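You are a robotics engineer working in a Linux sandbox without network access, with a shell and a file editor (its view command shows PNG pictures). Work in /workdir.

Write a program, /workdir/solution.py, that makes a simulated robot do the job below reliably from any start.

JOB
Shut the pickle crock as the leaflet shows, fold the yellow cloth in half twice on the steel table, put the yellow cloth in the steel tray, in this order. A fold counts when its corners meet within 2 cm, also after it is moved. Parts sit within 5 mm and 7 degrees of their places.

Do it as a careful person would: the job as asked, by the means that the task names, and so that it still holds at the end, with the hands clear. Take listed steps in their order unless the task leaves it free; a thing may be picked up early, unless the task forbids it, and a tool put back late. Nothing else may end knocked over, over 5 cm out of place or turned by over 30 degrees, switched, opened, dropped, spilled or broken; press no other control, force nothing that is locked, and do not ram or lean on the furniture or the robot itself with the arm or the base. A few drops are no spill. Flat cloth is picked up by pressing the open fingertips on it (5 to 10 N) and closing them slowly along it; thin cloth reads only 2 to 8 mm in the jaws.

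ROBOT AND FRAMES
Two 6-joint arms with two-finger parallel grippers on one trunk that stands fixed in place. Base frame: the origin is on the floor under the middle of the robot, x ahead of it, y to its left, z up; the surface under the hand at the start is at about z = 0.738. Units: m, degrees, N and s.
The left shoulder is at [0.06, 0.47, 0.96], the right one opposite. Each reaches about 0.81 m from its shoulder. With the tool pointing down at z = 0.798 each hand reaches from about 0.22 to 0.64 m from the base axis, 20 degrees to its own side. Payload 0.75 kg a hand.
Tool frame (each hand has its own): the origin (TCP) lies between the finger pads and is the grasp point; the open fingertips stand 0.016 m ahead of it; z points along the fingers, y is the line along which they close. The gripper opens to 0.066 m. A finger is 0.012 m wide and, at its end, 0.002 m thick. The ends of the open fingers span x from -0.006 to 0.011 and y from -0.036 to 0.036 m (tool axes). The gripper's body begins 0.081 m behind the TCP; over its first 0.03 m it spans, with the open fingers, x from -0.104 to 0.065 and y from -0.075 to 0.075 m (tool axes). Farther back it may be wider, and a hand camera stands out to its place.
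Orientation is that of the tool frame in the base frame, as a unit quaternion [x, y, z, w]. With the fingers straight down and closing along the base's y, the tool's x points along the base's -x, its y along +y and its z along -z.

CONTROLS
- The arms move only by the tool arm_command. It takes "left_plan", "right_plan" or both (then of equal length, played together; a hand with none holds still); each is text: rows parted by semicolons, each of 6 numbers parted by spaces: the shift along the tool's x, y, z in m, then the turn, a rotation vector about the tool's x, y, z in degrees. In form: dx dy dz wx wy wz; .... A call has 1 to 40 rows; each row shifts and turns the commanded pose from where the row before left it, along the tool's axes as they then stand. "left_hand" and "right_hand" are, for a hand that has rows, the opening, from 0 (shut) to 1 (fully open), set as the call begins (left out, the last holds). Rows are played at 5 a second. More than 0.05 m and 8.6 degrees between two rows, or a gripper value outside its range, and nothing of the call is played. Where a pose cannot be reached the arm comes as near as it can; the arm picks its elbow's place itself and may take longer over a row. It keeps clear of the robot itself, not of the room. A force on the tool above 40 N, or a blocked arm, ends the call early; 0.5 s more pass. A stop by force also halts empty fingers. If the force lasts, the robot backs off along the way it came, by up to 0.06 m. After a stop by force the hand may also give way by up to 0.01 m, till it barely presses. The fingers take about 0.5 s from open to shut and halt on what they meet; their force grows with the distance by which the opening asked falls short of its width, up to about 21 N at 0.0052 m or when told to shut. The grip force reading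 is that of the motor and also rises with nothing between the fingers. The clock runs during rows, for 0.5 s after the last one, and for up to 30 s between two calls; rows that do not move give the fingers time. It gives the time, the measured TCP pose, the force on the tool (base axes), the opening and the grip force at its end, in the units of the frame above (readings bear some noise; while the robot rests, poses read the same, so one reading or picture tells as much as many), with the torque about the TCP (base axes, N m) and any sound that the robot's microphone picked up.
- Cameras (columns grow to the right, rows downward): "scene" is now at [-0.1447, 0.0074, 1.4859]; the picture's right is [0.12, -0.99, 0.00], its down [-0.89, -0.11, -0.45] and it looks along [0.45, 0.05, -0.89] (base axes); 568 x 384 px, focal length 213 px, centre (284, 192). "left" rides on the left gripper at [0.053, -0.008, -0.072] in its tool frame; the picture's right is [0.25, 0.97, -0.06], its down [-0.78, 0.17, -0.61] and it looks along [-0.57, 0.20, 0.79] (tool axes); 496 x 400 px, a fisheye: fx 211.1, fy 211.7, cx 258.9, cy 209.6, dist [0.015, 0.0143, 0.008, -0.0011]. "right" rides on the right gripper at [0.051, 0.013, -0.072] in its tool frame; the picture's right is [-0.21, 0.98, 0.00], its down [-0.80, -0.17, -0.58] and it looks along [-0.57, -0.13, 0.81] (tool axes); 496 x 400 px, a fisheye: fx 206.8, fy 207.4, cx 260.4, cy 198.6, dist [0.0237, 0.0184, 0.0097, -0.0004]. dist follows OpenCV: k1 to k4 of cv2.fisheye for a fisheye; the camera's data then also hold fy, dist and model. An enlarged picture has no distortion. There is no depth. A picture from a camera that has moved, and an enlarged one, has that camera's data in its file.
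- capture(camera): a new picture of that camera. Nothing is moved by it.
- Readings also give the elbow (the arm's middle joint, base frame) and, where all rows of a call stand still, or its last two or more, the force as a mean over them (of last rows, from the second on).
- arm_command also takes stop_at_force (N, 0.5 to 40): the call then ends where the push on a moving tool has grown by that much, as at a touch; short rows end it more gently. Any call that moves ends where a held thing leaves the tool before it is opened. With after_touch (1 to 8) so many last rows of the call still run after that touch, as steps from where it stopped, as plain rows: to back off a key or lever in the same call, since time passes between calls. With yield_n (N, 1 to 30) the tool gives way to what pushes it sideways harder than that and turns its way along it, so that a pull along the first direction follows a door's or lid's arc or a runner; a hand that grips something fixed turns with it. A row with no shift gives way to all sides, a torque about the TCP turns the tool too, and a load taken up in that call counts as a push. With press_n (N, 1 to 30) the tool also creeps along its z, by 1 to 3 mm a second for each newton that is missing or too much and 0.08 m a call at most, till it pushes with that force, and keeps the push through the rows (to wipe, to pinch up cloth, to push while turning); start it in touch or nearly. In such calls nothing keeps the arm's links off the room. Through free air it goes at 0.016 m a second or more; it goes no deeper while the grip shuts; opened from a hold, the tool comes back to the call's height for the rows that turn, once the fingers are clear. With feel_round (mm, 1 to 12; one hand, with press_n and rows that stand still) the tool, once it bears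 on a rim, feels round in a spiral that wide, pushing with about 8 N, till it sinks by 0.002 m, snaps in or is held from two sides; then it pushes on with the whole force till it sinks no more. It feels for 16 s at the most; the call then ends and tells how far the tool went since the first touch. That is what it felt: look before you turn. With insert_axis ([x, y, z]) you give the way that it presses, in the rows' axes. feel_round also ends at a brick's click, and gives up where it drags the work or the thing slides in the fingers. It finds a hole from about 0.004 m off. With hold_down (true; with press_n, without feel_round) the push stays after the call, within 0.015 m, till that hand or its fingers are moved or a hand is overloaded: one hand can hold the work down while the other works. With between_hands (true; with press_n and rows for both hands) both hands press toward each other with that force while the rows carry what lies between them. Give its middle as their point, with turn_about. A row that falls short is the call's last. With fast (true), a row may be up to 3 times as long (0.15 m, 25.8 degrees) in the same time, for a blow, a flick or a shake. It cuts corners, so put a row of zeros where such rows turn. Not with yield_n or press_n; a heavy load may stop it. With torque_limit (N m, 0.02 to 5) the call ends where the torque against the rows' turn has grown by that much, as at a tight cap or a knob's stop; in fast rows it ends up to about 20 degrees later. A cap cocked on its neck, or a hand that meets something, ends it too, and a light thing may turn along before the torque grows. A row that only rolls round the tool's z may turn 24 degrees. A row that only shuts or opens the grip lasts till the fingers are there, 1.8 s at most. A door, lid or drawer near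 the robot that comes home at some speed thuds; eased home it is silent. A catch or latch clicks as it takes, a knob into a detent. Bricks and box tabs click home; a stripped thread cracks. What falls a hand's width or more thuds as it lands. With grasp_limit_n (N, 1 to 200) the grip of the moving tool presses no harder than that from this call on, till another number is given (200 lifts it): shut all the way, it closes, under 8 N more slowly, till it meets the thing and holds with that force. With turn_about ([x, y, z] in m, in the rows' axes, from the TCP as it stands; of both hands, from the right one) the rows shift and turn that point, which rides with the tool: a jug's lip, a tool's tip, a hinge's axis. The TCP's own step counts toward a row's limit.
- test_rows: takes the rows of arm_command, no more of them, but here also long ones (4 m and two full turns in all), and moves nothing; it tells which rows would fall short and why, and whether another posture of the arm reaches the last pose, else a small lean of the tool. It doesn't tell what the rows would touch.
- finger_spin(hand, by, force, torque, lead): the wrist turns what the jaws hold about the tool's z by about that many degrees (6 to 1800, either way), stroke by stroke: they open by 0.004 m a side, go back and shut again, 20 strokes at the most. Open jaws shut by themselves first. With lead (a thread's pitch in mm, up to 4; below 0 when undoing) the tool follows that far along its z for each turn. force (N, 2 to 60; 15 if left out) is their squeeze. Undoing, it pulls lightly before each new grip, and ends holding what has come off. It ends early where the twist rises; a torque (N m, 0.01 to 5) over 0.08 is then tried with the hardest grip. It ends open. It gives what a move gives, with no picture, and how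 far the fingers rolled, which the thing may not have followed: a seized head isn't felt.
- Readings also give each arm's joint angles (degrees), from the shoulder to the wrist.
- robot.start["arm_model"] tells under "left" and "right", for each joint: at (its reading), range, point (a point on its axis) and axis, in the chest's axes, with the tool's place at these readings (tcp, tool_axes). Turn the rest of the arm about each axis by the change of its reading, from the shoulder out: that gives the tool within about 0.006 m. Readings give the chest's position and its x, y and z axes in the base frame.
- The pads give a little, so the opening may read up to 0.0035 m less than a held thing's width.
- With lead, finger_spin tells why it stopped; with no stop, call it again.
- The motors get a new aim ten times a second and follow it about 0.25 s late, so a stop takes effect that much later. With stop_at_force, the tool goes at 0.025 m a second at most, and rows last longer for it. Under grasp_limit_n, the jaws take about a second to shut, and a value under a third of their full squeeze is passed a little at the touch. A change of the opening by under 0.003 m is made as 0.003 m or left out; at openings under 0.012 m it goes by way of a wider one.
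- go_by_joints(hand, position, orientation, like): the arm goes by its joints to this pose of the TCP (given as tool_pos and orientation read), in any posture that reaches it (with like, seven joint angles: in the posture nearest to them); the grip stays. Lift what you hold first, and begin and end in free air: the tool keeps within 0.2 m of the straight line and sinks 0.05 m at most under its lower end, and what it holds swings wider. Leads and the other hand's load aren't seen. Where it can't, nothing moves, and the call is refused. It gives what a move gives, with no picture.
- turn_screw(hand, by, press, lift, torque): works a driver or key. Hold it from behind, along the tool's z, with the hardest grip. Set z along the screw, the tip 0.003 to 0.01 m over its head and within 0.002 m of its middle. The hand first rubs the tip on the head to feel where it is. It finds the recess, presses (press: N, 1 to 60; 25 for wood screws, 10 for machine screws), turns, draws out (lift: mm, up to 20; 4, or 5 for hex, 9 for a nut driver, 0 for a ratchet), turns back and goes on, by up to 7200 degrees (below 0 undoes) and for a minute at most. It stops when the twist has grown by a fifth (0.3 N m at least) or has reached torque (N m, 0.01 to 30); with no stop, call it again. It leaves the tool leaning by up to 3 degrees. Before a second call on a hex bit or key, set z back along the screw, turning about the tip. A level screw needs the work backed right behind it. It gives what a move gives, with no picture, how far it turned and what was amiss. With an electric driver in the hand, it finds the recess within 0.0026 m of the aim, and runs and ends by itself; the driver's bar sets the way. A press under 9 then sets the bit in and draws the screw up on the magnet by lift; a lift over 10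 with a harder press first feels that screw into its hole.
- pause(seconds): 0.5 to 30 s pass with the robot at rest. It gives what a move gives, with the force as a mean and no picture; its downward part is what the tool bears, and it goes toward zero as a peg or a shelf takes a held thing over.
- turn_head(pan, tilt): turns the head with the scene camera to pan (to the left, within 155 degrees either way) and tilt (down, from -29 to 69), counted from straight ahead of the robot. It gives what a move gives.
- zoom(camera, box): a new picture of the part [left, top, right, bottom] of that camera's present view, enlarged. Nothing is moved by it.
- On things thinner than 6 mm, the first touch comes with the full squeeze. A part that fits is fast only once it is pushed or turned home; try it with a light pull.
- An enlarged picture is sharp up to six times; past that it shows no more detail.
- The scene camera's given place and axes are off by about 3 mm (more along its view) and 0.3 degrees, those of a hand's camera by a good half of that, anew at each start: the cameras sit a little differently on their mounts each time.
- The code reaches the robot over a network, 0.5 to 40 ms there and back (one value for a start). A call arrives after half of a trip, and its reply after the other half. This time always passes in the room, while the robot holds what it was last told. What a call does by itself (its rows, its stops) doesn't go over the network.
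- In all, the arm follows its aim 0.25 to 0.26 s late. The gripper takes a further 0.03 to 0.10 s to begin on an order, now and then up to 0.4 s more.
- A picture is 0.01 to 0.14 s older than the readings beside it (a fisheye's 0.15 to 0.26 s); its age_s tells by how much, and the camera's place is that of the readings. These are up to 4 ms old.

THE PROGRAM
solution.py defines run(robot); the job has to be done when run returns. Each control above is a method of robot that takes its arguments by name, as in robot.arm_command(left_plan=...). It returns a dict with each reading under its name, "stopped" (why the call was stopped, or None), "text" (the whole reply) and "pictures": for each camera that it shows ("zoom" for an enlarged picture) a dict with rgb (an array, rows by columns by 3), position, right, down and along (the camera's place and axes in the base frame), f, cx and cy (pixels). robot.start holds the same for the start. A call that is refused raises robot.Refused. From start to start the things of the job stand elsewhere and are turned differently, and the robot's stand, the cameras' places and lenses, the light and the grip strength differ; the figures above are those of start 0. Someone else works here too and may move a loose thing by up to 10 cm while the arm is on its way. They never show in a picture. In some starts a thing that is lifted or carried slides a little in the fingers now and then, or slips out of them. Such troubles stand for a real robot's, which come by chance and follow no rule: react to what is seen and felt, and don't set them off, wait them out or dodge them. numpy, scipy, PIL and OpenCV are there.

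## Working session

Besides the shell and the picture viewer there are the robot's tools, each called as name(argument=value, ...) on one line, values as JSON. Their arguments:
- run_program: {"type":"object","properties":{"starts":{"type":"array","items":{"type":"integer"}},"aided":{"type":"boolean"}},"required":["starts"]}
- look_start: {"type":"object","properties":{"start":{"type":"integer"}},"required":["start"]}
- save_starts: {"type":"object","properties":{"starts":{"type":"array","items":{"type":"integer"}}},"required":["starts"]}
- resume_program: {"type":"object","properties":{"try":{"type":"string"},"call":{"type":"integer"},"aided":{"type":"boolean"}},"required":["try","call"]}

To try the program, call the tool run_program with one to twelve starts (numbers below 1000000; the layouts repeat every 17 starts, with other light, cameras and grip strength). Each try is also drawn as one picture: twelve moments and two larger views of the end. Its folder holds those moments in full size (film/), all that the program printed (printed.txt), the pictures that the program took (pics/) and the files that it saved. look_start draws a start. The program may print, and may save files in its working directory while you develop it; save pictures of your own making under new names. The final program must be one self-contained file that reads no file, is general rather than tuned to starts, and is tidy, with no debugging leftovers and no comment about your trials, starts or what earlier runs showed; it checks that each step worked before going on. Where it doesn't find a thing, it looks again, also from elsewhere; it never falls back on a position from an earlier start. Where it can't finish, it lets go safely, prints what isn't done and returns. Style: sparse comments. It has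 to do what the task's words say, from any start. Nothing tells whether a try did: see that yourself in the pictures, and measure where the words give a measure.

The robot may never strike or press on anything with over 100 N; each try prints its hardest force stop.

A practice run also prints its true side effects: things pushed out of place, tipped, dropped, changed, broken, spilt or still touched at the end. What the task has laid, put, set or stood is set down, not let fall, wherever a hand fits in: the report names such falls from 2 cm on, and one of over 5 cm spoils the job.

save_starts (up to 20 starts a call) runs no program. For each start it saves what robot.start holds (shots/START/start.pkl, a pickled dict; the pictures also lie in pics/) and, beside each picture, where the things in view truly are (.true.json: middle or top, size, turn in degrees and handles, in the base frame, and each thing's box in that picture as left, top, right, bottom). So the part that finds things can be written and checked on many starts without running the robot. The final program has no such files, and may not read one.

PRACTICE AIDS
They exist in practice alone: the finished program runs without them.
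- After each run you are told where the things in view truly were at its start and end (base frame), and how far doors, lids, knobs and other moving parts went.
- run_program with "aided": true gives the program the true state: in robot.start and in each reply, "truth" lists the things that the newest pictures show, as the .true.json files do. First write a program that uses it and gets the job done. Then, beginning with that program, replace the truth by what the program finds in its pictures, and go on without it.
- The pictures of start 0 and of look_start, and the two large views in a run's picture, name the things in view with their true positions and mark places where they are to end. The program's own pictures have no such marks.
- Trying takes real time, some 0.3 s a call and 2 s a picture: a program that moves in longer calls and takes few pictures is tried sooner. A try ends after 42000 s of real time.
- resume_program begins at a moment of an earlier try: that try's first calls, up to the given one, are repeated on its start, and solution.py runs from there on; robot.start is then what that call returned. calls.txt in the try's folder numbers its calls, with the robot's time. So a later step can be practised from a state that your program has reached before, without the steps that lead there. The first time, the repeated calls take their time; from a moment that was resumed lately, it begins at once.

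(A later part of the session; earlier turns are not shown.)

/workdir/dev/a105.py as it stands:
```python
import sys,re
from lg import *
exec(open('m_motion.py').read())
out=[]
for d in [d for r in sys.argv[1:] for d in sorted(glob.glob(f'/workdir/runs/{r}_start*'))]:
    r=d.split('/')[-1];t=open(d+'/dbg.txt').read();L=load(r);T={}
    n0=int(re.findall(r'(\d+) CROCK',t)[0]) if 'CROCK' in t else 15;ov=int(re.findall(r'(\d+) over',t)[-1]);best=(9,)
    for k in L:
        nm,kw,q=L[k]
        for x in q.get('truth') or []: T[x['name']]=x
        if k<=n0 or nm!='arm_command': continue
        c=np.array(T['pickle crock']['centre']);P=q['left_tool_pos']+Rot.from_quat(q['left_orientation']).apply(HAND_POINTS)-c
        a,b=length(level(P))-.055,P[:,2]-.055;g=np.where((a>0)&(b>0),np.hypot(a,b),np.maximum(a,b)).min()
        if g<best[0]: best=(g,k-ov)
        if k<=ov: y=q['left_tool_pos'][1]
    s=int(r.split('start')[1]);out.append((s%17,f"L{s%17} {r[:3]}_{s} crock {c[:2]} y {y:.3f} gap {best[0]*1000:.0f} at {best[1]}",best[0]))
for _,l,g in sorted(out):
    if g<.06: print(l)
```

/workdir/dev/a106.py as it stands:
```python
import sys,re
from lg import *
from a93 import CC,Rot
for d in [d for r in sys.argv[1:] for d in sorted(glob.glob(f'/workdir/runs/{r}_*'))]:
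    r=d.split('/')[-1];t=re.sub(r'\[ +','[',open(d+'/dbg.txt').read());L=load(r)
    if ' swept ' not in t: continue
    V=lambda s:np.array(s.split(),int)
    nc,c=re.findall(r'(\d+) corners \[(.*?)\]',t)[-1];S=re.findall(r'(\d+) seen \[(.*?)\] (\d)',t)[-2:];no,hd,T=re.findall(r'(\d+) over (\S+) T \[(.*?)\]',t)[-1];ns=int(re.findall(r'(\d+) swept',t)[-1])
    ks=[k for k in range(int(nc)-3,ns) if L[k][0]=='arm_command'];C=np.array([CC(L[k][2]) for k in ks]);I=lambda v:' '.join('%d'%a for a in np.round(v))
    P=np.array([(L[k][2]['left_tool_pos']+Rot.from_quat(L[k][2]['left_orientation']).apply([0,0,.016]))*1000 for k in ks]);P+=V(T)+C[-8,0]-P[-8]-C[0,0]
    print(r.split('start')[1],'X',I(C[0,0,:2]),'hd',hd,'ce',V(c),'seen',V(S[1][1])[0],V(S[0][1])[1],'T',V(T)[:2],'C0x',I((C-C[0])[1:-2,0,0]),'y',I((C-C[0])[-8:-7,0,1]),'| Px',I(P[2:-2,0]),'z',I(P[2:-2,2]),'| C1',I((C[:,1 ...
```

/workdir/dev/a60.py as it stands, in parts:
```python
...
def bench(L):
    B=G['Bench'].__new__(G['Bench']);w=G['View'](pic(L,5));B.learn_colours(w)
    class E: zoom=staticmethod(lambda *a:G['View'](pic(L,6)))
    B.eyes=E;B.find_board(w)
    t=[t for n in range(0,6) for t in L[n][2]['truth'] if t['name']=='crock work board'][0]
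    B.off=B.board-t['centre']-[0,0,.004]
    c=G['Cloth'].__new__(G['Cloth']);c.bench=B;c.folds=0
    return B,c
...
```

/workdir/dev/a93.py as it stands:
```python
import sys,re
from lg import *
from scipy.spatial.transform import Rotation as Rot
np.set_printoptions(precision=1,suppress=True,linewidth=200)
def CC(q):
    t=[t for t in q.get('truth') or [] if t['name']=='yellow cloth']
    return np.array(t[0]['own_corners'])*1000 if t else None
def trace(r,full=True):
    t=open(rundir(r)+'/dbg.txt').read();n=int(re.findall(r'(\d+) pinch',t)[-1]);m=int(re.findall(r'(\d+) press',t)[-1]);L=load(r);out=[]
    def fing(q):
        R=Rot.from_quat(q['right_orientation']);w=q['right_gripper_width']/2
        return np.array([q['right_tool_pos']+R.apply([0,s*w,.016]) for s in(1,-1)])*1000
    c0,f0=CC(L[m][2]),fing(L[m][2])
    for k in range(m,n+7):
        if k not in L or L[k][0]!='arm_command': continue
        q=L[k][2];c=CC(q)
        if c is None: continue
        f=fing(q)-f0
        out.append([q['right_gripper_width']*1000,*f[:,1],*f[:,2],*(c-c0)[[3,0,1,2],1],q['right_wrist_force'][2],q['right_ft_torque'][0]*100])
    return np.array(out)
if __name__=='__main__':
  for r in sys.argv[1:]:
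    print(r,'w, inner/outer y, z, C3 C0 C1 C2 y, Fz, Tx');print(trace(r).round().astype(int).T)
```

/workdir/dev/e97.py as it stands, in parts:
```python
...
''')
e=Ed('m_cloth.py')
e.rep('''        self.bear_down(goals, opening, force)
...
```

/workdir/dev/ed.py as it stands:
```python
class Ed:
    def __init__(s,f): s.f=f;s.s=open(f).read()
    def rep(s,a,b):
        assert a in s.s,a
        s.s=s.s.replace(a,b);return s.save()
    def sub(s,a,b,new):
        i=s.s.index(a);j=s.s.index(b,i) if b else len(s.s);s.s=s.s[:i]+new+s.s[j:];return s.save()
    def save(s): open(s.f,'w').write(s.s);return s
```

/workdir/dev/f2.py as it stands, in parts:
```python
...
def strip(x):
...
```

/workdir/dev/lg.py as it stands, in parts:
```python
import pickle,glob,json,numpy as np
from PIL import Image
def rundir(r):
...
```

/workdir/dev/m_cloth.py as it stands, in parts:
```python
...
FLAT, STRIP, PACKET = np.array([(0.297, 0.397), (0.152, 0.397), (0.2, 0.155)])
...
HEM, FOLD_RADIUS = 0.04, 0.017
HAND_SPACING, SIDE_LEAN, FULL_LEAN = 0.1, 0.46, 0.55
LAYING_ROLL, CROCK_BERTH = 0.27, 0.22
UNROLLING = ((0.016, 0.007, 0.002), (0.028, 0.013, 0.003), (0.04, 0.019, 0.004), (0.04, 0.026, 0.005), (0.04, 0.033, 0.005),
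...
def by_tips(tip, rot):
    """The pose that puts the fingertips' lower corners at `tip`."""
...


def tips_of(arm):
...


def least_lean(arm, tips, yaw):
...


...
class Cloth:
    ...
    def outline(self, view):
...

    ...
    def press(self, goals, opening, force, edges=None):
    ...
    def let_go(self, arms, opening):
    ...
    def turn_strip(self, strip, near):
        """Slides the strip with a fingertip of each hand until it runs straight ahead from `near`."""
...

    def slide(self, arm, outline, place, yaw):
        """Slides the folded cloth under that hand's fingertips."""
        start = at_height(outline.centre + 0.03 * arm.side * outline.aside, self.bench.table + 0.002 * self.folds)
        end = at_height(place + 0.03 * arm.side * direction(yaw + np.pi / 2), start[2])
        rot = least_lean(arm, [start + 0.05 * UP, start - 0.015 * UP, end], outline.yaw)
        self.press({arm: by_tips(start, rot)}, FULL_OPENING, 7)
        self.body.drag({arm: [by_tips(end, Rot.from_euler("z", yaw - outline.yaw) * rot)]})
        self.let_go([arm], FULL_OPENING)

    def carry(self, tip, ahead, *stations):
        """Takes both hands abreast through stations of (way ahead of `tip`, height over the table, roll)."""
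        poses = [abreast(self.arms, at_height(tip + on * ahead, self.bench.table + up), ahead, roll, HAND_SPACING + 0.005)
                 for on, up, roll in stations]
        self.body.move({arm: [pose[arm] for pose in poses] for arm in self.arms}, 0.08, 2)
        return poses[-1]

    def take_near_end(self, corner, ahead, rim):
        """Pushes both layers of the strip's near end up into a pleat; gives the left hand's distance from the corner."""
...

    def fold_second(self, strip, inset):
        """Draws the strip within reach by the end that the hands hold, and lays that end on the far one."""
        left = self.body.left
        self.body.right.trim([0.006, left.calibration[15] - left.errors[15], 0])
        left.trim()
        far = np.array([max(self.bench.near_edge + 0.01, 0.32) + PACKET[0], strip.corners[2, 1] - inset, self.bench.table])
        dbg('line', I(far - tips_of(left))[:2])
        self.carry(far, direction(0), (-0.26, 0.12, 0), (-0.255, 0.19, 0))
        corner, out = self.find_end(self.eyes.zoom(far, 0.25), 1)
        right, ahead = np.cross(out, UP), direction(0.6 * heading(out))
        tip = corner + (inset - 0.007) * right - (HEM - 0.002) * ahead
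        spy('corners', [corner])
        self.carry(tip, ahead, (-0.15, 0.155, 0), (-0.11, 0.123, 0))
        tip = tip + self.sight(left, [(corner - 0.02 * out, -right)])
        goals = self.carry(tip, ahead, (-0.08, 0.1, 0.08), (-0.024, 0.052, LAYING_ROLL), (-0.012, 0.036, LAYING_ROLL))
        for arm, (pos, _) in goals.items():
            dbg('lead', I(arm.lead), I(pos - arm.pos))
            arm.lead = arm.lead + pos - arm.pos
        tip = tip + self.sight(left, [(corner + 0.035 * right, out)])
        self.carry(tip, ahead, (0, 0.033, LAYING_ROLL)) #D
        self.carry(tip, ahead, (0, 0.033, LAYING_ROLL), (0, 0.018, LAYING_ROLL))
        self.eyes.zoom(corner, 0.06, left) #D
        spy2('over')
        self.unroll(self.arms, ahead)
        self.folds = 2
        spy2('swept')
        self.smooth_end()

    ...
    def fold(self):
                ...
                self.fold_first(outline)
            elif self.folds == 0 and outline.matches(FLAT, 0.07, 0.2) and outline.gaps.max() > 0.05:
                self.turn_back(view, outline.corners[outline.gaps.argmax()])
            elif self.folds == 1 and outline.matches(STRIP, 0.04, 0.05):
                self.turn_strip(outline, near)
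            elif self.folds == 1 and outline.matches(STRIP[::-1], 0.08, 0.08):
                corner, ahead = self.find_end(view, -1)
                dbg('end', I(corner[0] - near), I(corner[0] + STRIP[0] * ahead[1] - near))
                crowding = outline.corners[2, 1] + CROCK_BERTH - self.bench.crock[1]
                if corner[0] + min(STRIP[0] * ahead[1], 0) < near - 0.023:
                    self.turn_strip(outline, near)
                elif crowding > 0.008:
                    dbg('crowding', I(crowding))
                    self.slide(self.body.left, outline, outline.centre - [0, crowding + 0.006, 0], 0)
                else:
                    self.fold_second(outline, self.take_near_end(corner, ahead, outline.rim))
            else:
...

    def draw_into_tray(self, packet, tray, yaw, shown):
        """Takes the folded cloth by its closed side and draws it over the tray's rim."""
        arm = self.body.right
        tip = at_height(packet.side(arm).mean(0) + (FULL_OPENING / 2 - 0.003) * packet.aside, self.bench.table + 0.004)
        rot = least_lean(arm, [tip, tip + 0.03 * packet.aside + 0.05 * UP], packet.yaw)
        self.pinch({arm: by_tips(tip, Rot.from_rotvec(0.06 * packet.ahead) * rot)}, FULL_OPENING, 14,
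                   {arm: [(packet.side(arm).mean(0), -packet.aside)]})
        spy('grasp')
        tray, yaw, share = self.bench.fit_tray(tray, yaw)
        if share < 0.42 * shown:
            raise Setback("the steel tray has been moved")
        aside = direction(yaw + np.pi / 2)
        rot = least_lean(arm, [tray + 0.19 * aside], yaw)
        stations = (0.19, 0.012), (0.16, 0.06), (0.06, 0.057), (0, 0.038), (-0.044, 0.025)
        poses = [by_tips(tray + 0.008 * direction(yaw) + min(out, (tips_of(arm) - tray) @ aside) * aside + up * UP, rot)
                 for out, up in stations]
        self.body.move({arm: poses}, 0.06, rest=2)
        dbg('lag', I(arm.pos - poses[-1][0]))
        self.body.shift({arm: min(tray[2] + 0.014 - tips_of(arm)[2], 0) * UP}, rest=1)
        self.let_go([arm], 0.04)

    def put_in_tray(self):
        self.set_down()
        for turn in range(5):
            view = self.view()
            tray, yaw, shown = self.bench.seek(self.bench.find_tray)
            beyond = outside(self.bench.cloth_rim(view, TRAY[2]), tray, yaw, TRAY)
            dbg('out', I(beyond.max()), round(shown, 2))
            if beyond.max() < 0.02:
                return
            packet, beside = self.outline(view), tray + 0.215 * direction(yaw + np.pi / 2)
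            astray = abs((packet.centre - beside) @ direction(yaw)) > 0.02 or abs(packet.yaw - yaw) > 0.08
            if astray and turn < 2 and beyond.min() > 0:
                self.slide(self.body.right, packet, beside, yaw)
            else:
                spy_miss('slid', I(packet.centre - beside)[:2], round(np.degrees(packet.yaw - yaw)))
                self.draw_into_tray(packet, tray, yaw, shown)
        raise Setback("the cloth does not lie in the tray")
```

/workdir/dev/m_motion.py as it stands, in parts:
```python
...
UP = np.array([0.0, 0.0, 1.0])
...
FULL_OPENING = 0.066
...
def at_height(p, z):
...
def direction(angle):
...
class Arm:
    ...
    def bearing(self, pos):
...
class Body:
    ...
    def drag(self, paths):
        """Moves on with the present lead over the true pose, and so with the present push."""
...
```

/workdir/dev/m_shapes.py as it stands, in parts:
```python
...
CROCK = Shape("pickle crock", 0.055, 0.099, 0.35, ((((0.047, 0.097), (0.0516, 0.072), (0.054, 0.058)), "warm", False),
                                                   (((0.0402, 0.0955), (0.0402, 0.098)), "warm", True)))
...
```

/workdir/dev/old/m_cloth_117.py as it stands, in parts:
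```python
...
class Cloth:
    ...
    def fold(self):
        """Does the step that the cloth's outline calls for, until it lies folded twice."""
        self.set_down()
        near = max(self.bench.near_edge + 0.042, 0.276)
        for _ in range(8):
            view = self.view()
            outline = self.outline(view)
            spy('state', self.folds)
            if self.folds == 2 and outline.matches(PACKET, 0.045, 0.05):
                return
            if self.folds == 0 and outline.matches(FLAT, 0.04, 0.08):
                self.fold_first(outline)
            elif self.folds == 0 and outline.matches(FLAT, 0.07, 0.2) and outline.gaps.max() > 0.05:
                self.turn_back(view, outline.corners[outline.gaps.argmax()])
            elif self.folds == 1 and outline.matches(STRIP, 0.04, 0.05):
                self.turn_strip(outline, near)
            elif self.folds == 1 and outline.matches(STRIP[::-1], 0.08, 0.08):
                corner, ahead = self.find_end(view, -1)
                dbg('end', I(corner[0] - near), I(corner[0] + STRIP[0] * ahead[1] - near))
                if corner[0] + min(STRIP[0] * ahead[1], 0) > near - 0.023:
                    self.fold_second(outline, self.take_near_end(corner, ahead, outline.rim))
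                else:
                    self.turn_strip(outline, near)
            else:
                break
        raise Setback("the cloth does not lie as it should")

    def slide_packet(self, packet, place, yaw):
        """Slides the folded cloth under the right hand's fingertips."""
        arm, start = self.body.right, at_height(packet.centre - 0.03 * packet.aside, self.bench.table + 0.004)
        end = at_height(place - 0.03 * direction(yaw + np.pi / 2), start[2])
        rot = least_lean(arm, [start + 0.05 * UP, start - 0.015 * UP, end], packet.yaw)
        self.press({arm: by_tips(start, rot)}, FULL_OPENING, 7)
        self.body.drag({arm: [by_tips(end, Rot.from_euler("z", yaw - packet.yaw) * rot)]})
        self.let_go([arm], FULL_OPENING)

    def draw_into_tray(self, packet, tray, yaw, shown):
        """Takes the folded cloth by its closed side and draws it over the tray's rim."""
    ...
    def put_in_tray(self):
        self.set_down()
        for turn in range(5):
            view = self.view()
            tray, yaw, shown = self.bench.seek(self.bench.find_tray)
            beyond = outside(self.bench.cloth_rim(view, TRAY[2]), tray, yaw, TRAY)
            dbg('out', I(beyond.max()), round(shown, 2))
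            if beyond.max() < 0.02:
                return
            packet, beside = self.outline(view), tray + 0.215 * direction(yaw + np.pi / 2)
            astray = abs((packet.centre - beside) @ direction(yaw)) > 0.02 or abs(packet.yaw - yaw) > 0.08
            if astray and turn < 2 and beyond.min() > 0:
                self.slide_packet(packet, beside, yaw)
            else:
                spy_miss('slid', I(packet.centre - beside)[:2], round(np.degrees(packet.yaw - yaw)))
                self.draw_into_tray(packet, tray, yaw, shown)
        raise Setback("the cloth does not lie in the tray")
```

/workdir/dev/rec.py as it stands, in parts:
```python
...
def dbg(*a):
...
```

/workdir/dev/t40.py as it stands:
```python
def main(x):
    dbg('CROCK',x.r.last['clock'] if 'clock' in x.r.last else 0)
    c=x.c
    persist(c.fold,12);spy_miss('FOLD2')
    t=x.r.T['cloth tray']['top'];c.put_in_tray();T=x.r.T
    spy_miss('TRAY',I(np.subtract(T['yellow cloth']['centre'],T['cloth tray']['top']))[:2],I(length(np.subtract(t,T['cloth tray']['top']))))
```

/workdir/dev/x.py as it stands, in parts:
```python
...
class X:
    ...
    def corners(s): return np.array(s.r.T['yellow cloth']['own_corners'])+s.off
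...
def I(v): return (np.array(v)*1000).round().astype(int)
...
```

View /workdir/v/a.png

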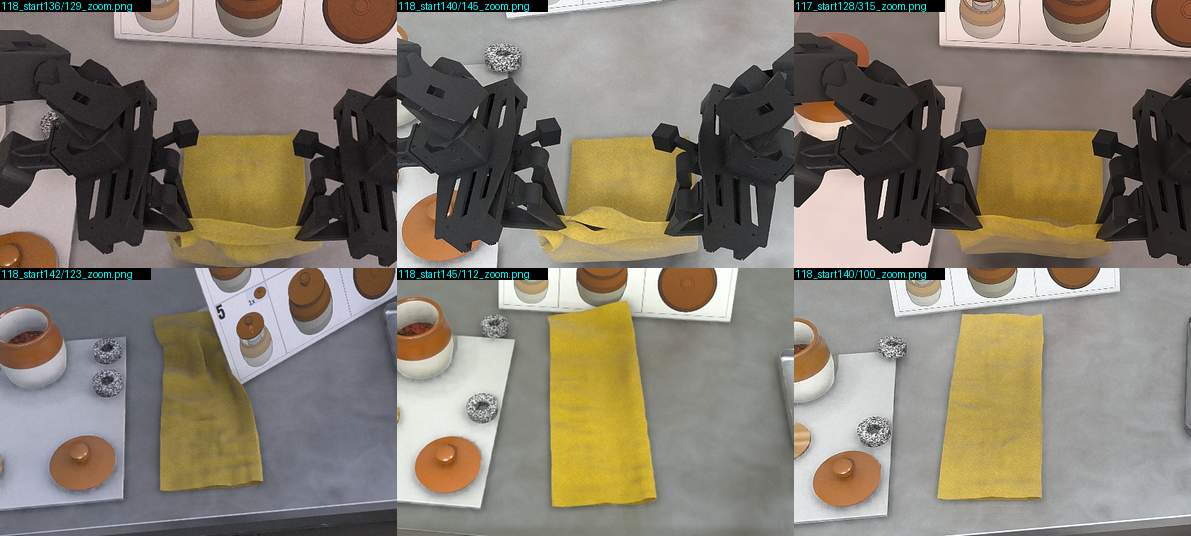

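```bash
cd /workdir/dev
python - <<'E'
from ed import Ed
e=Ed('m_cloth.py')
e.rep("LAYING_ROLL, CROCK_BERTH = 0.27, 0.22","LAYING_ROLL, SIDE_PIECE = 0.27, 0.172\nFAR_END = 0.52")
e.sub("                crowding = outline","            else:\n                break","""                if corner[0] + min(STRIP[0] * ahead[1], 0) > near - 0.023:
                    self.fold_second(outline, self.take_near_end(corner, ahead, outline.rim))
                else:
                    self.turn_strip(outline, near)
""")
e.sub("    def slide(","    def carry(","")
e.rep("    def draw_into_tray",'''    def slide_packet(self, packet, place, yaw):
        """Slides the folded cloth under the right hand's fingertips."""
        arm, start = self.body.right, at_height(packet.centre - 0.03 * packet.aside, self.bench.table + 0.004)
        end = at_height(place - 0.03 * direction(yaw + np.pi / 2), start[2])
        rot = least_lean(arm, [start + 0.1 * UP, start - 0.015 * UP, end], max(packet.yaw, arm.bearing(start) - 0.6))
        self.press({arm: by_tips(start, rot)}, FULL_OPENING, 7)
        self.body.drag({arm: [by_tips(end, Rot.from_euler("z", yaw - packet.yaw) * rot)]})
        self.let_go([arm], FULL_OPENING)

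    def draw_into_tray''')
e.rep("self.slide(self.body.right, packet, beside, yaw)","self.slide_packet(packet, beside, yaw)")
e.rep("    def fold_second(",'''    def far_place(self, strip, inset):
        """Where the left hand can lay the strip's end down without meeting the crock."""
        nearest, crock = self.bench.near_edge + 0.01 + PACKET[0], self.bench.crock
        far = np.array([max(nearest, FAR_END), min(strip.corners[2, 1] - inset, 0.125), self.bench.table])
        while np.hypot(*np.maximum(crock - far - [0, SIDE_PIECE, 0], 0)[:2]) < CROCK.radius + 0.014:
            far -= [0.005, 0, 0] if far[0] > max(nearest, FAR_END - 0.045) else [0, 0.005, 0]
        return far

    def fold_second(''')
e.sub("        far = np.array([max(self.bench.near_edge + 0.01","        dbg('line'","        far = self.far_place(strip, inset)\n        short = max(FAR_END - far[0], 0)\n")
e.rep("(-0.26, 0.12, 0), (-0.255, 0.19, 0))","(short - 0.26, 0.12, 0), (short - 0.255, 0.19 + short, 0))")
e.rep("dbg('line', I(far - tips_of(left))[:2])","dbg('line', I(far - tips_of(left))[:2], I(far))")
e.rep("(HEM - 0.002) * ahead","0.059 * ahead")
e.rep("(-0.15, 0.155, 0), (-0.11, 0.123, 0)","(-0.135, 0.155, 0), (-0.095, 0.123, 0)")
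e.rep("(-0.08, 0.1, 0.08), (-0.024, 0.052, LAYING_ROLL), (-0.012, 0.036, LAYING_ROLL)","(-0.067, 0.1, 0.08), (-0.011, 0.052, LAYING_ROLL), (0, 0.036, LAYING_ROLL)")
E
grep -n "^CROCK" -A1 m_shapes.py; grep -n "def far_place" -A48 m_cloth.py
```

```text
21:CROCK = Shape("pickle crock", 0.055, 0.099, 0.35, ((((0.047, 0.097), (0.0516, 0.072), (0.054, 0.058)), "warm", False),
22-                                                   (((0.0402, 0.0955), (0.0402, 0.098)), "warm", True)))
351:    def far_place(self, strip, inset):
352-        """Where the left hand can lay the strip's end down without meeting the crock."""
353-        nearest, crock = self.bench.near_edge + 0.01 + PACKET[0], self.bench.crock
354-        far = np.array([max(nearest, FAR_END), min(strip.corners[2, 1] - inset, 0.125), self.bench.table])
355-        while np.hypot(*np.maximum(crock - far - [0, SIDE_PIECE, 0], 0)[:2]) < CROCK.radius + 0.014:
356-            far -= [0.005, 0, 0] if far[0] > max(nearest, FAR_END - 0.045) else [0, 0.005, 0]
357-        return far
358-
359-    def fold_second(self, strip, inset):
360-        """Draws the strip within reach by the end that the hands hold, and lays that end on the far one."""
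361-        left = self.body.left
362-        self.body.right.trim([0.006, left.calibration[15] - left.errors[15], 0])
363-        left.trim()
364-        far = self.far_place(strip, inset)
365-        short = max(FAR_END - far[0], 0)
366-        dbg('line', I(far - tips_of(left))[:2], I(far))
367-        self.carry(far, direction(0), (short - 0.26, 0.12, 0), (short - 0.255, 0.19 + short, 0))
368-        corner, out = self.find_end(self.eyes.zoom(far, 0.25), 1)
369-        right, ahead = np.cross(out, UP), direction(0.6 * heading(out))
370-        tip = corner + (inset - 0.007) * right - 0.059 * ahead
371-        spy('corners', [corner])
372-        self.carry(tip, ahead, (-0.135, 0.155, 0), (-0.095, 0.123, 0))
373-        tip = tip + self.sight(left, [(corner - 0.02 * out, -right)])
374-        goals = self.carry(tip, ahead, (-0.067, 0.1, 0.08), (-0.011, 0.052, LAYING_ROLL), (0, 0.036, LAYING_ROLL))
375-        for arm, (pos, _) in goals.items():
376-            dbg('lead', I(arm.lead), I(pos - arm.pos))
377-            arm.lead = arm.lead + pos - arm.pos
378-        tip = tip + self.sight(left, [(corner + 0.035 * right, out)])
379-        self.carry(tip, ahead, (0, 0.033, LAYING_ROLL)) #D
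380-        self.carry(tip, ahead, (0, 0.033, LAYING_ROLL), (0, 0.018, LAYING_ROLL))
381-        self.eyes.zoom(corner, 0.06, left) #D
382-        spy2('over')
383-        self.unroll(self.arms, ahead)
384-        self.folds = 2
385-        spy2('swept')
386-        self.smooth_end()
387-
388-    def smooth_end(self):
389-        """Strokes the pinched end flat, first with both hands abreast and then toward the free corners."""
390-        corner, ahead = self.find_end(self.view(), 1)
391-        ahead = direction(np.clip(heading(ahead), -0.08, 0.08))
392-        tip = corner + 0.022 * np.cross(ahead, UP) - 0.06 * ahead
393-        ends = abreast(self.arms, tip + 0.035 * ahead + 0.03 * UP, ahead, 0.06)
394-        arms = [arm for arm in self.arms if arm.reaches(*ends[arm])]
395-        if arms:
396-            self.spread_jaws(abreast(arms, tip, ahead, 0.06), ahead)
397-        spy_miss('iron', len(arms))
398-        corner, ahead = self.find_end(self.view(), 1)
399-        self.smooth_corner(corner, direction(heading(ahead) + np.pi / 4))
```

```bash
cd /workdir/dev; ./mk t40.py; sed -i 's/^    n0=int(re.findall/    if " swept " not in t: continue\n    n0=int(re.findall/' a105.py
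```

```text
(no output)
```

run_program(starts=[137,138,149,150,151,152,156,157,158,159,160,162], aided=true)

```text
start 137: the program ran to its end; ended at 431 s after 295 calls; force stops 0; side effects: none; picture: runs/119_start137/film.png
truly, at the start (base frame, m): wooden disc middle [0.422, 0.33, 0.776], turned -90.0 degrees; stone ring middle [0.445, 0.195, 0.764], turned -114.0 degrees; stone ring middle [0.554, 0.188, 0.764], turned -104.0 degrees; crock lid middle [0.342, 0.228, 0.776], turned -90.0 degrees; yellow cloth middle [0.468, -0.052, 0.749], its own corners [[0.306, 0.135, 0.748], [0.509, -0.113, 0.749], [0.602, -0.261, 0.748], [0.603, 0.138, 0.749]], 84% lying open; steel table top [0.6, -0.061, 0.747], turned -90.0 degrees; cloth tray top [0.442, -0.417, 0.751], turned -91.0 degrees; crock work board middle [0.446, 0.275, 0.751], turned -90.0 degrees; steel tray middle [0.442, -0.417, 0.758], turned -91.0 degrees; pickle crock middle [0.549, 0.316, 0.805], turned -90.0 degrees
truly, at the end (base frame, m): wooden disc middle [0.422, 0.33, 0.776], turned -90.0 degrees; stone ring middle [0.445, 0.195, 0.764], turned -114.0 degrees; stone ring middle [0.554, 0.188, 0.764], turned -104.0 degrees; crock lid middle [0.342, 0.228, 0.776], turned -90.0 degrees; yellow cloth middle [0.458, -0.426, 0.757], its own corners [[0.559, -0.369, 0.754], [0.556, -0.373, 0.756], [0.551, -0.36, 0.76], [0.558, -0.369, 0.752]], 24% lying open; steel table top [0.6, -0.061, 0.747], turned -90.0 degrees; cloth tray top [0.442, -0.417, 0.751], turned -91.0 degrees; steel tray middle [0.442, -0.417, 0.758], turned -91.0 degrees; pickle crock middle [0.549, 0.316, 0.805], turned -90.0 degrees; crock work board middle [0.446, 0.275, 0.751], turned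 -90.0 degrees
Trying again: the fingers have taken both layers

start 138: the program ran to its end; ended at 462 s after 317 calls; force stops 0; side effects: none; picture: runs/119_start138/film.png
truly, at the start (base frame, m): wooden disc middle [0.351, 0.365, 0.764], turned -114.0 degrees; stone ring middle [0.422, 0.167, 0.752], turned -15.0 degrees; stone ring middle [0.685, 0.167, 0.744], turned 126.0 degrees; crock lid middle [0.323, 0.223, 0.764], turned -92.0 degrees; yellow cloth middle [0.417, -0.063, 0.739], its own corners [[0.287, 0.134, 0.737], [0.271, -0.264, 0.74], [0.393, -0.135, 0.738], [0.582, 0.124, 0.737]], 87% lying open; steel table top [0.57, -0.075, 0.736], turned -92.0 degrees; cloth tray top [0.421, -0.4, 0.74], turned -85.0 degrees; crock work board middle [0.429, 0.266, 0.74], turned -92.0 degrees; pickle crock middle [0.533, 0.303, 0.793], turned -92.0 degrees; steel tray middle [0.421, -0.4, 0.747], turned -85.0 degrees; pickle crock leaflet middle [0.705, -0.128, 0.869], turned -88.0 degrees
truly, at the end (base frame, m): wooden disc middle [0.351, 0.365, 0.764], turned -114.0 degrees; stone ring middle [0.422, 0.167, 0.752], turned -15.0 degrees; stone ring middle [0.685, 0.167, 0.744], turned 126.0 degrees; crock lid middle [0.323, 0.223, 0.764], turned -92.0 degrees; yellow cloth middle [0.429, -0.404, 0.747], its own corners [[0.512, -0.319, 0.742], [0.51, -0.321, 0.748], [0.5, -0.331, 0.753], [0.514, -0.32, 0.741]], 22% lying open; steel table top [0.57, -0.075, 0.736], turned -92.0 degrees; cloth tray top [0.421, -0.4, 0.74], turned -85.0 degrees; steel tray middle [0.421, -0.4, 0.747], turned -85.0 degrees; pickle crock middle [0.533, 0.303, 0.793], turned -92.0 degrees; crock work board middle [0.429, 0.266, 0.74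], turned -92.0 degrees
Trying again: the fingers have missed the cloth

start 149: the program ran to its end; ended at 325 s after 225 calls; force stops 0; side effects: none; picture: runs/119_start149/film.png
truly, at the start (base frame, m): wooden disc middle [0.327, 0.364, 0.776], turned 174.0 degrees; stone ring middle [0.47, 0.175, 0.764], turned 171.0 degrees; stone ring middle [0.6, 0.15, 0.756], turned -88.0 degrees; crock lid middle [0.292, 0.224, 0.776], turned -88.0 degrees; yellow cloth middle [0.404, -0.069, 0.748], its own corners [[0.25, 0.122, 0.748], [0.263, -0.275, 0.752], [0.561, -0.261, 0.748], [0.544, 0.136, 0.748]], 100% lying open; steel table top [0.562, -0.053, 0.747], turned -88.0 degrees; cloth tray top [0.453, -0.405, 0.751], turned -96.0 degrees; crock work board middle [0.394, 0.275, 0.751], turned -88.0 degrees; pickle crock middle [0.495, 0.321, 0.805], turned -88.0 degrees
truly, at the end (base frame, m): wooden disc middle [0.327, 0.364, 0.776], turned 174.0 degrees; stone ring middle [0.47, 0.175, 0.764], turned 171.0 degrees; stone ring middle [0.6, 0.15, 0.756], turned -88.0 degrees; crock lid middle [0.292, 0.224, 0.776], turned -88.0 degrees; yellow cloth middle [0.45, -0.409, 0.757], its own corners [[0.552, -0.346, 0.754], [0.545, -0.344, 0.763], [0.53, -0.34, 0.762], [0.554, -0.348, 0.752]], 25% lying open; steel table top [0.562, -0.053, 0.747], turned -88.0 degrees; cloth tray top [0.453, -0.405, 0.751], turned -96.0 degrees; steel tray middle [0.453, -0.405, 0.758], turned -96.0 degrees; pickle crock middle [0.495, 0.321, 0.805], turned -88.0 degrees; crock work board middle [0.394, 0.275, 0.751], turned -88.0 degrees

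start 150: the program ran to its end; ended at 325 s after 218 calls; force stops 0; side effects: none; picture: runs/119_start150/film.png
truly, at the start (base frame, m): wooden disc middle [0.376, 0.424, 0.762], turned -57.0 degrees; stone ring middle [0.636, 0.227, 0.742], turned 176.0 degrees; stone ring middle [0.467, 0.24, 0.75], turned 176.0 degrees; crock lid middle [0.315, 0.282, 0.762], turned -93.0 degrees; yellow cloth middle [0.383, -0.01, 0.734], its own corners [[0.251, 0.197, 0.734], [0.22, -0.198, 0.738], [0.517, -0.218, 0.734], [0.545, 0.178, 0.735]], 100% lying open; steel table top [0.558, -0.02, 0.734], turned -93.0 degrees; cloth tray top [0.372, -0.345, 0.737], turned -84.0 degrees; pickle crock middle [0.527, 0.359, 0.791], turned -93.0 degrees; crock work board middle [0.422, 0.323, 0.737], turned -93.0 degrees
truly, at the end (base frame, m): wooden disc middle [0.376, 0.424, 0.762], turned -57.0 degrees; stone ring middle [0.636, 0.227, 0.742], turned 176.0 degrees; stone ring middle [0.467, 0.24, 0.75], turned 176.0 degrees; crock lid middle [0.315, 0.282, 0.762], turned -93.0 degrees; yellow cloth middle [0.372, -0.35, 0.744], its own corners [[0.446, -0.258, 0.74], [0.447, -0.262, 0.742], [0.438, -0.269, 0.746], [0.446, -0.259, 0.738]], 22% lying open; steel table top [0.558, -0.02, 0.734], turned -93.0 degrees; cloth tray top [0.372, -0.345, 0.737], turned -84.0 degrees; steel tray middle [0.372, -0.345, 0.744], turned -84.0 degrees; pickle crock middle [0.527, 0.359, 0.791], turned -93.0 degrees; crock work board middle [0.422, 0.323, 0.737], turned -93.0 degrees

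start 151: the program ran to its end; ended at 329 s after 232 calls; force stops 0; side effects: none; picture: runs/119_start151/film.png
truly, at the start (base frame, m): wooden disc middle [0.378, 0.405, 0.765], turned -88.0 degrees; stone ring middle [0.437, 0.264, 0.753], turned -109.0 degrees; stone ring middle [0.518, 0.269, 0.753], turned -73.0 degrees; crock lid middle [0.302, 0.3, 0.765], turned -88.0 degrees; yellow cloth middle [0.397, 0.006, 0.737], its own corners [[0.24, 0.195, 0.737], [0.259, -0.201, 0.741], [0.556, -0.184, 0.737], [0.535, 0.213, 0.738]], 100% lying open; steel table top [0.572, 0.021, 0.736], turned -88.0 degrees; cloth tray top [0.423, -0.313, 0.74], turned -85.0 degrees; pickle crock middle [0.506, 0.396, 0.794], turned -88.0 degrees; crock work board middle [0.404, 0.35, 0.74], turned -88.0 degrees; steel tray middle [0.423, -0.313, 0.747], turned -85.0 degrees
truly, at the end (base frame, m): wooden disc middle [0.378, 0.405, 0.765], turned -88.0 degrees; stone ring middle [0.437, 0.264, 0.753], turned -109.0 degrees; stone ring middle [0.518, 0.269, 0.753], turned -73.0 degrees; crock lid middle [0.302, 0.3, 0.765], turned -88.0 degrees; yellow cloth middle [0.438, -0.319, 0.747], its own corners [[0.526, -0.237, 0.743], [0.519, -0.237, 0.752], [0.512, -0.236, 0.757], [0.528, -0.24, 0.741]], 25% lying open; steel table top [0.572, 0.021, 0.736], turned -88.0 degrees; cloth tray top [0.423, -0.313, 0.74], turned -85.0 degrees; pickle crock middle [0.506, 0.396, 0.794], turned -88.0 degrees; crock work board middle [0.404, 0.35, 0.74], turned -88.0 degrees; steel tray middle [0.423, -0.313, 0.747], turned -85.0 degrees

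start 152: the program ran to its end; ended at 364 s after 245 calls; force stops 0; side effects: none; picture: runs/119_start152/film.png
truly, at the start (base frame, m): wooden disc middle [0.464, 0.429, 0.771], turned -78.0 degrees; stone ring middle [0.56, 0.26, 0.759], turned -91.0 degrees; stone ring middle [0.733, 0.344, 0.751], turned -164.0 degrees; crock lid middle [0.418, 0.288, 0.771], turned -91.0 degrees; yellow cloth middle [0.513, -0.01, 0.743], its own corners [[0.376, 0.194, 0.743], [0.355, -0.202, 0.747], [0.653, -0.215, 0.743], [0.67, 0.183, 0.744]], 100% lying open; steel table top [0.671, -0.006, 0.743], turned -91.0 degrees; cloth tray top [0.503, -0.324, 0.747], turned -89.0 degrees; crock work board middle [0.523, 0.333, 0.747], turned -91.0 degrees; steel tray middle [0.503, -0.324, 0.754], turned -89.0 degrees; pickle crock middle [0.627, 0.373, 0.8], turned -91.0 degrees
truly, at the end (base frame, m): wooden disc middle [0.464, 0.429, 0.771], turned -78.0 degrees; stone ring middle [0.56, 0.26, 0.759], turned -91.0 degrees; stone ring middle [0.733, 0.344, 0.751], turned -164.0 degrees; crock lid middle [0.418, 0.288, 0.771], turned -91.0 degrees; yellow cloth middle [0.514, -0.335, 0.752], its own corners [[0.603, -0.253, 0.75], [0.601, -0.256, 0.759], [0.589, -0.262, 0.755], [0.608, -0.258, 0.747]], 25% lying open; steel table top [0.671, -0.006, 0.743], turned -91.0 degrees; cloth tray top [0.503, -0.324, 0.747], turned -89.0 degrees; steel tray middle [0.503, -0.324, 0.754], turned -89.0 degrees; crock work board middle [0.523, 0.333, 0.747], turned -91.0 degrees; pickle crock middle [0.627, 0.373, 0.8], turned -91.0 degrees

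start 156: the program ran to its end; ended at 313 s after 217 calls; force stops 0; side effects: none; picture: runs/119_start156/film.png
truly, at the start (base frame, m): wooden disc middle [0.399, 0.475, 0.763], turned 176.0 degrees; stone ring middle [0.506, 0.306, 0.751], turned -91.0 degrees; stone ring middle [0.57, 0.29, 0.751], turned -165.0 degrees; crock lid middle [0.355, 0.323, 0.763], turned -85.0 degrees; yellow cloth middle [0.515, 0.042, 0.735], its own corners [[0.351, 0.224, 0.735], [0.387, -0.171, 0.739], [0.683, -0.141, 0.735], [0.644, 0.254, 0.736]], 100% lying open; steel table top [0.637, 0.058, 0.735], turned -85.0 degrees; cloth tray top [0.548, -0.275, 0.739], turned -81.0 degrees; crock work board middle [0.454, 0.379, 0.739], turned -85.0 degrees; pickle crock middle [0.553, 0.429, 0.792], turned -85.0 degrees; steel tray middle [0.548, -0.275, 0.746], turned -81.0 degrees
truly, at the end (base frame, m): wooden disc middle [0.399, 0.475, 0.763], turned 176.0 degrees; stone ring middle [0.506, 0.306, 0.751], turned -91.0 degrees; stone ring middle [0.57, 0.29, 0.751], turned -165.0 degrees; crock lid middle [0.355, 0.323, 0.763], turned -85.0 degrees; yellow cloth middle [0.554, -0.268, 0.744], its own corners [[0.635, -0.183, 0.741], [0.638, -0.187, 0.742], [0.63, -0.182, 0.747], [0.636, -0.184, 0.739]], 23% lying open; steel table top [0.637, 0.058, 0.735], turned -85.0 degrees; cloth tray top [0.548, -0.275, 0.739], turned -81.0 degrees; pickle crock middle [0.553, 0.429, 0.792], turned -85.0 degrees; crock work board middle [0.454, 0.379, 0.739], turned -85.0 degrees

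start 157: the program ran to its end; ended at 370 s after 242 calls; force stops 0; side effects: none; picture: runs/119_start157/film.png
truly, at the start (base frame, m): wooden disc middle [0.449, 0.383, 0.765], turned -85.0 degrees; stone ring middle [0.465, 0.249, 0.753], turned 122.0 degrees; stone ring middle [0.652, 0.248, 0.751], turned 105.0 degrees; crock lid middle [0.379, 0.274, 0.765], turned -85.0 degrees; yellow cloth middle [0.555, -0.011, 0.737], its own corners [[0.394, 0.175, 0.737], [0.422, -0.221, 0.741], [0.719, -0.196, 0.737], [0.687, 0.2, 0.737]], 100% lying open; steel table top [0.664, 0.012, 0.736], turned -85.0 degrees; cloth tray top [0.581, -0.352, 0.74], turned -100.0 degrees; crock work board middle [0.478, 0.33, 0.74], turned -85.0 degrees; pickle crock middle [0.576, 0.382, 0.794], turned -85.0 degrees
truly, at the end (base frame, m): wooden disc middle [0.449, 0.383, 0.765], turned -85.0 degrees; stone ring middle [0.465, 0.249, 0.753], turned 122.0 degrees; stone ring middle [0.652, 0.248, 0.751], turned 105.0 degrees; crock lid middle [0.379, 0.274, 0.765], turned -85.0 degrees; yellow cloth middle [0.574, -0.353, 0.746], its own corners [[0.677, -0.294, 0.743], [0.675, -0.295, 0.748], [0.666, -0.299, 0.748], [0.676, -0.297, 0.741]], 23% lying open; steel table top [0.664, 0.012, 0.736], turned -85.0 degrees; cloth tray top [0.581, -0.352, 0.74], turned -100.0 degrees; pickle crock middle [0.576, 0.382, 0.794], turned -85.0 degrees; crock work board middle [0.478, 0.33, 0.74], turned -85.0 degrees; steel tray middle [0.581, -0.352, 0.747], turned -100.0 degrees

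start 158: the program ran to its end; ended at 309 s after 218 calls; force stops 0; side effects: none; picture: runs/119_start158/film.png
truly, at the start (base frame, m): wooden disc middle [0.353, 0.369, 0.775], turned -75.0 degrees; stone ring middle [0.469, 0.216, 0.763], turned -86.0 degrees; stone ring middle [0.568, 0.213, 0.763], turned -21.0 degrees; crock lid middle [0.326, 0.231, 0.775], turned -86.0 degrees; yellow cloth middle [0.465, -0.062, 0.747], its own corners [[0.312, 0.13, 0.747], [0.324, -0.267, 0.751], [0.622, -0.254, 0.747], [0.606, 0.143, 0.748]], 100% lying open; steel table top [0.605, -0.038, 0.746], turned -86.0 degrees; cloth tray top [0.459, -0.4, 0.75], turned -92.0 degrees; crock work board middle [0.426, 0.285, 0.75], turned -86.0 degrees; pickle crock middle [0.526, 0.334, 0.804], turned -86.0 degrees; pickle crock leaflet middle [0.733, -0.114, 0.879], turned -83.0 degrees; steel tray middle [0.459, -0.4, 0.757], turned -92.0 degrees
truly, at the end (base frame, m): wooden disc middle [0.353, 0.369, 0.775], turned -75.0 degrees; stone ring middle [0.469, 0.216, 0.763], turned -86.0 degrees; stone ring middle [0.568, 0.213, 0.763], turned -21.0 degrees; crock lid middle [0.326, 0.231, 0.775], turned -86.0 degrees; yellow cloth middle [0.474, -0.406, 0.756], its own corners [[0.57, -0.338, 0.753], [0.567, -0.343, 0.763], [0.559, -0.344, 0.764], [0.573, -0.335, 0.751]], 24% lying open; steel table top [0.605, -0.038, 0.746], turned -86.0 degrees; cloth tray top [0.459, -0.4, 0.75], turned -92.0 degrees; steel tray middle [0.459, -0.4, 0.757], turned -92.0 degrees; pickle crock middle [0.526, 0.334, 0.804], turned -86.0 degrees; crock work board middle [0.426, 0.285, 0.75], turned -86.0 degrees

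start 159: the program ran to its end; ended at 357 s after 245 calls; force stops 0; side effects: none; picture: runs/119_start159/film.png
truly, at the start (base frame, m): wooden disc middle [0.354, 0.387, 0.771], turned -78.0 degrees; stone ring middle [0.524, 0.215, 0.76], turned -93.0 degrees; stone ring middle [0.597, 0.225, 0.76], turned -164.0 degrees; crock lid middle [0.369, 0.231, 0.772], turned -84.0 degrees; yellow cloth middle [0.543, -0.055, 0.744], its own corners [[0.38, 0.129, 0.744], [0.412, -0.267, 0.748], [0.709, -0.238, 0.744], [0.676, 0.15, 0.744]], 100% lying open; steel table top [0.655, -0.031, 0.743], turned -84.0 degrees; cloth tray top [0.577, -0.367, 0.747], turned -89.0 degrees; crock work board middle [0.468, 0.288, 0.747], turned -84.0 degrees; pickle crock middle [0.566, 0.339, 0.801], turned -84.0 degrees; steel tray middle [0.577, -0.367, 0.754], turned -89.0 degrees
truly, at the end (base frame, m): wooden disc middle [0.354, 0.387, 0.771], turned -78.0 degrees; stone ring middle [0.524, 0.215, 0.76], turned -93.0 degrees; stone ring middle [0.597, 0.225, 0.76], turned -164.0 degrees; crock lid middle [0.369, 0.231, 0.772], turned -84.0 degrees; yellow cloth middle [0.579, -0.379, 0.755], its own corners [[0.656, -0.293, 0.75], [0.661, -0.287, 0.755], [0.657, -0.3, 0.766], [0.652, -0.293, 0.748]], 24% lying open; steel table top [0.655, -0.031, 0.743], turned -84.0 degrees; cloth tray top [0.577, -0.367, 0.747], turned -89.0 degrees; pickle crock middle [0.566, 0.339, 0.801], turned -84.0 degrees; crock work board middle [0.468, 0.288, 0.747], turned -84.0 degrees; steel tray middle [0.577, -0.367, 0.754], turned -89.0 degrees

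start 160: the program ran to its end; ended at 341 s after 230 calls; force stops 0; side effects: none; picture: runs/119_start160/film.png
truly, at the start (base frame, m): wooden disc middle [0.34, 0.374, 0.763], turned -16.0 degrees; stone ring middle [0.484, 0.213, 0.751], turned -84.0 degrees; stone ring middle [0.572, 0.192, 0.751], turned -179.0 degrees; crock lid middle [0.357, 0.229, 0.763], turned -85.0 degrees; yellow cloth middle [0.496, -0.047, 0.736], its own corners [[0.332, 0.136, 0.736], [0.366, -0.259, 0.739], [0.663, -0.231, 0.736], [0.626, 0.165, 0.736]], 100% lying open; steel table top [0.641, -0.035, 0.735], turned -85.0 degrees; cloth tray top [0.502, -0.391, 0.739], turned -77.0 degrees; crock work board middle [0.456, 0.285, 0.739], turned -85.0 degrees; pickle crock middle [0.555, 0.336, 0.792], turned -85.0 degrees; steel tray middle [0.502, -0.391, 0.746], turned -77.0 degrees
truly, at the end (base frame, m): wooden disc middle [0.34, 0.374, 0.763], turned -16.0 degrees; stone ring middle [0.484, 0.213, 0.751], turned -84.0 degrees; stone ring middle [0.572, 0.192, 0.751], turned -179.0 degrees; crock lid middle [0.357, 0.229, 0.763], turned -85.0 degrees; yellow cloth middle [0.514, -0.393, 0.745], its own corners [[0.595, -0.314, 0.741], [0.59, -0.304, 0.748], [0.583, -0.303, 0.751], [0.591, -0.302, 0.74]], 24% lying open; steel table top [0.641, -0.035, 0.735], turned -85.0 degrees; cloth tray top [0.502, -0.391, 0.739], turned -77.0 degrees; steel tray middle [0.502, -0.391, 0.746], turned -77.0 degrees; pickle crock middle [0.555, 0.336, 0.792], turned -85.0 degrees; crock work board middle [0.456, 0.285, 0.739], turned -85.0 degrees

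start 162: the program ran to its end; ended at 312 s after 218 calls; force stops 0; side effects: none; picture: runs/119_start162/film.png
truly, at the start (base frame, m): wooden disc middle [0.426, 0.297, 0.767], turned -110.0 degrees; stone ring middle [0.441, 0.129, 0.755], turned -9.0 degrees; stone ring middle [0.627, 0.124, 0.751], turned 57.0 degrees; crock lid middle [0.338, 0.17, 0.767], turned -95.0 degrees; yellow cloth middle [0.425, -0.126, 0.739], its own corners [[0.296, 0.083, 0.739], [0.258, -0.312, 0.743], [0.555, -0.337, 0.739], [0.59, 0.059, 0.74]], 100% lying open; steel table top [0.569, -0.141, 0.738], turned -95.0 degrees; cloth tray top [0.423, -0.456, 0.742], turned -94.0 degrees; crock work board middle [0.446, 0.207, 0.742], turned -95.0 degrees; pickle crock middle [0.552, 0.239, 0.796], turned -95.0 degrees; steel tray middle [0.423, -0.456, 0.749], turned -94.0 degrees
truly, at the end (base frame, m): wooden disc middle [0.426, 0.297, 0.767], turned -110.0 degrees; stone ring middle [0.441, 0.129, 0.755], turned -9.0 degrees; stone ring middle [0.627, 0.124, 0.751], turned 57.0 degrees; crock lid middle [0.338, 0.17, 0.767], turned -95.0 degrees; yellow cloth middle [0.419, -0.457, 0.75], its own corners [[0.519, -0.394, 0.745], [0.519, -0.395, 0.755], [0.515, -0.404, 0.756], [0.519, -0.394, 0.743]], 24% lying open; steel table top [0.569, -0.141, 0.738], turned -95.0 degrees; cloth tray top [0.423, -0.456, 0.742], turned -94.0 degrees; steel tray middle [0.423, -0.456, 0.749], turned -94.0 degrees
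```

```bash
cd /workdir/dev; ./d4 119; python a106.py 119 | sed 's/| Px.*//'; python a105.py 119
```

```text
137 L1 flap [2.2] !the fingers have taken both layers flap [2.2] [1.9 2.2] [4.1 3.8] T[-48 -22 19] |226 [0 -2] [-13 5] [-3 0] z10 =17 [3.8] |295 [-1 0] [-8 9] [-3 -4] z13 =14
138 L2 flap [0.] !the fingers have missed the cloth flap [2.] [2.1 2.] [2.3 2.4] T[-60 -23 19] |239 [2 -3] [-12 -11] [-1 -1] z15 =21 [4.2] |317 [2 -1] [-12 -12] [-2 -2] z17 =21
149 L13 [2.9 6.1] T[-55 -19 20] |159 [3 -5] [-25 8] [-7 5] z10 =32 [7.7] |225 [2 -2] [-22 6] [-7 2] z15 =27
150 L14 [2.9 4.6] T[-50 -27 20] |161 [0 -5] [-5 -4] [4 -5] z9 =10 [5.3] |218 [0 -1] [-8 -11] [1 -4] z13 =15
151 L15 [4.7 6.2] T[-56 -21 21] |161 [3 -5] [-14 1] [-7 2] z17 =24 [4.7] |232 [2 -3] [-14 1] [-7 0] z21 =23
152 L16 [3.9 4.3] T[-58 -19 22] |164 [7 -8] [-14 -1] [-1 3] z6 =23 [3.5] |245 [5 -5] [-14 -9] [-2 -3] z12 =21
156 L3 [2.9 4.6] T[-51 -18 20] |160 [1 -3] [-4 2] [3 -1] z9 =11 [4.3] |217 [1 -1] [-5 1] [3 -4] z12 =11
157 L4 [4.5 4.4] T[-54 -19 19] |173 [5 -17] [-8 1] [-4 2] z6 =23 [4.7] |242 [-1 -3] [-11 -5] [-2 -1] z12 =13
158 L5 [3.2 8.] T[-53 -19 22] |162 [2 -1] [-6 3] [-3 -2] z13 =15 [4.2] |218 [3 3] [-11 -6] [-3 -5] z18 =21
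159 L6 [2.9 10.9] T[-53 -19 19] |166 [1 -10] [-2 0] [5 5] z16 =18 [4.2] |245 [-4 0] [1 -7] [5 6] z23 =20
160 L7 [4.2 5.3] T[-52 -16 19] |166 [0 -4] [-11 12] [-3 12] z12 =22 [3.9] |230 [-4 12] [-12 11] [-5 10] z16 =19
162 L9 [3.8 5.4] T[-57 -25 18] |162 [2 -5] [1 -8] [4 -2] z13 =14 [6.7] |218 [0 0] [-4 -10] [0 -1] z18 =17
137 X 496 89 hd 6 ce [ 11 -30] seen 4 30 T [-48 -22] C0x 0 0 0 -1 -1 -1 -1 -1 -1 y 0 
138 X 514 61 hd 2 ce [0 4] seen -2 -5 T [-60 -23] C0x 0 1 1 1 2 2 2 2 2 y 0 
149 X 514 64 hd 2 ce [3 6] seen -2 -6 T [-55 -19] C0x 0 1 1 2 -1 -1 -1 -1 -1 y -4 
150 X 515 66 hd 1 ce [7 7] seen 1 -10 T [-50 -27] C0x 0 1 1 1 1 1 1 1 2 y 1 
151 X 516 49 hd 3 ce [-1  1] seen 2 -3 T [-56 -21] C0x 0 0 0 0 0 0 0 0 0 y 0 
152 X 507 164 hd 4 ce [-3  9] seen 2 -4 T [-58 -19] C0x 2 3 9 8 10 10 10 10 10 y -3 
156 X 514 131 hd 2 ce [6 4] seen 0 -3 T [-51 -18] C0x 0 1 2 2 2 2 2 2 2 y 0 
157 X 517 134 hd 1 ce [5 1] seen 0 -2 T [-54 -19] C0x -1 0 1 1 2 2 2 2 2 y 1 
158 X 511 64 hd 1 ce [4 2] seen 1 -1 T [-53 -19] C0x 0 0 0 1 1 1 1 1 1 y -1 
159 X 510 170 hd 4 ce [5 1] seen 0 -3 T [-53 -19] C0x -1 -1 1 1 1 1 1 1 1 y 0 
160 X 503 115 hd 2 ce [5 5] seen -1 -3 T [-52 -16] C0x 0 0 1 1 1 2 2 2 2 y -4 
162 X 492 58 hd 4 ce [4 7] seen -5 -10 T [-57 -25] C0x 0 0 0 0 0 0 0 0 0 y 0 
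L1 119_137 crock [0.549 0.316] y 0.074 gap 50 at 25
L2 119_138 crock [0.533 0.303] y 0.050 gap 33 at 26
L6 119_159 crock [0.566 0.339] y 0.146 gap 15 at 27
L7 119_160 crock [0.555 0.336] y 0.102 gap 32 at 25
L9 119_162 crock [0.552 0.239] y 0.036 gap 17 at 22
L13 119_149 crock [0.495 0.321] y 0.047 gap 50 at 24
```

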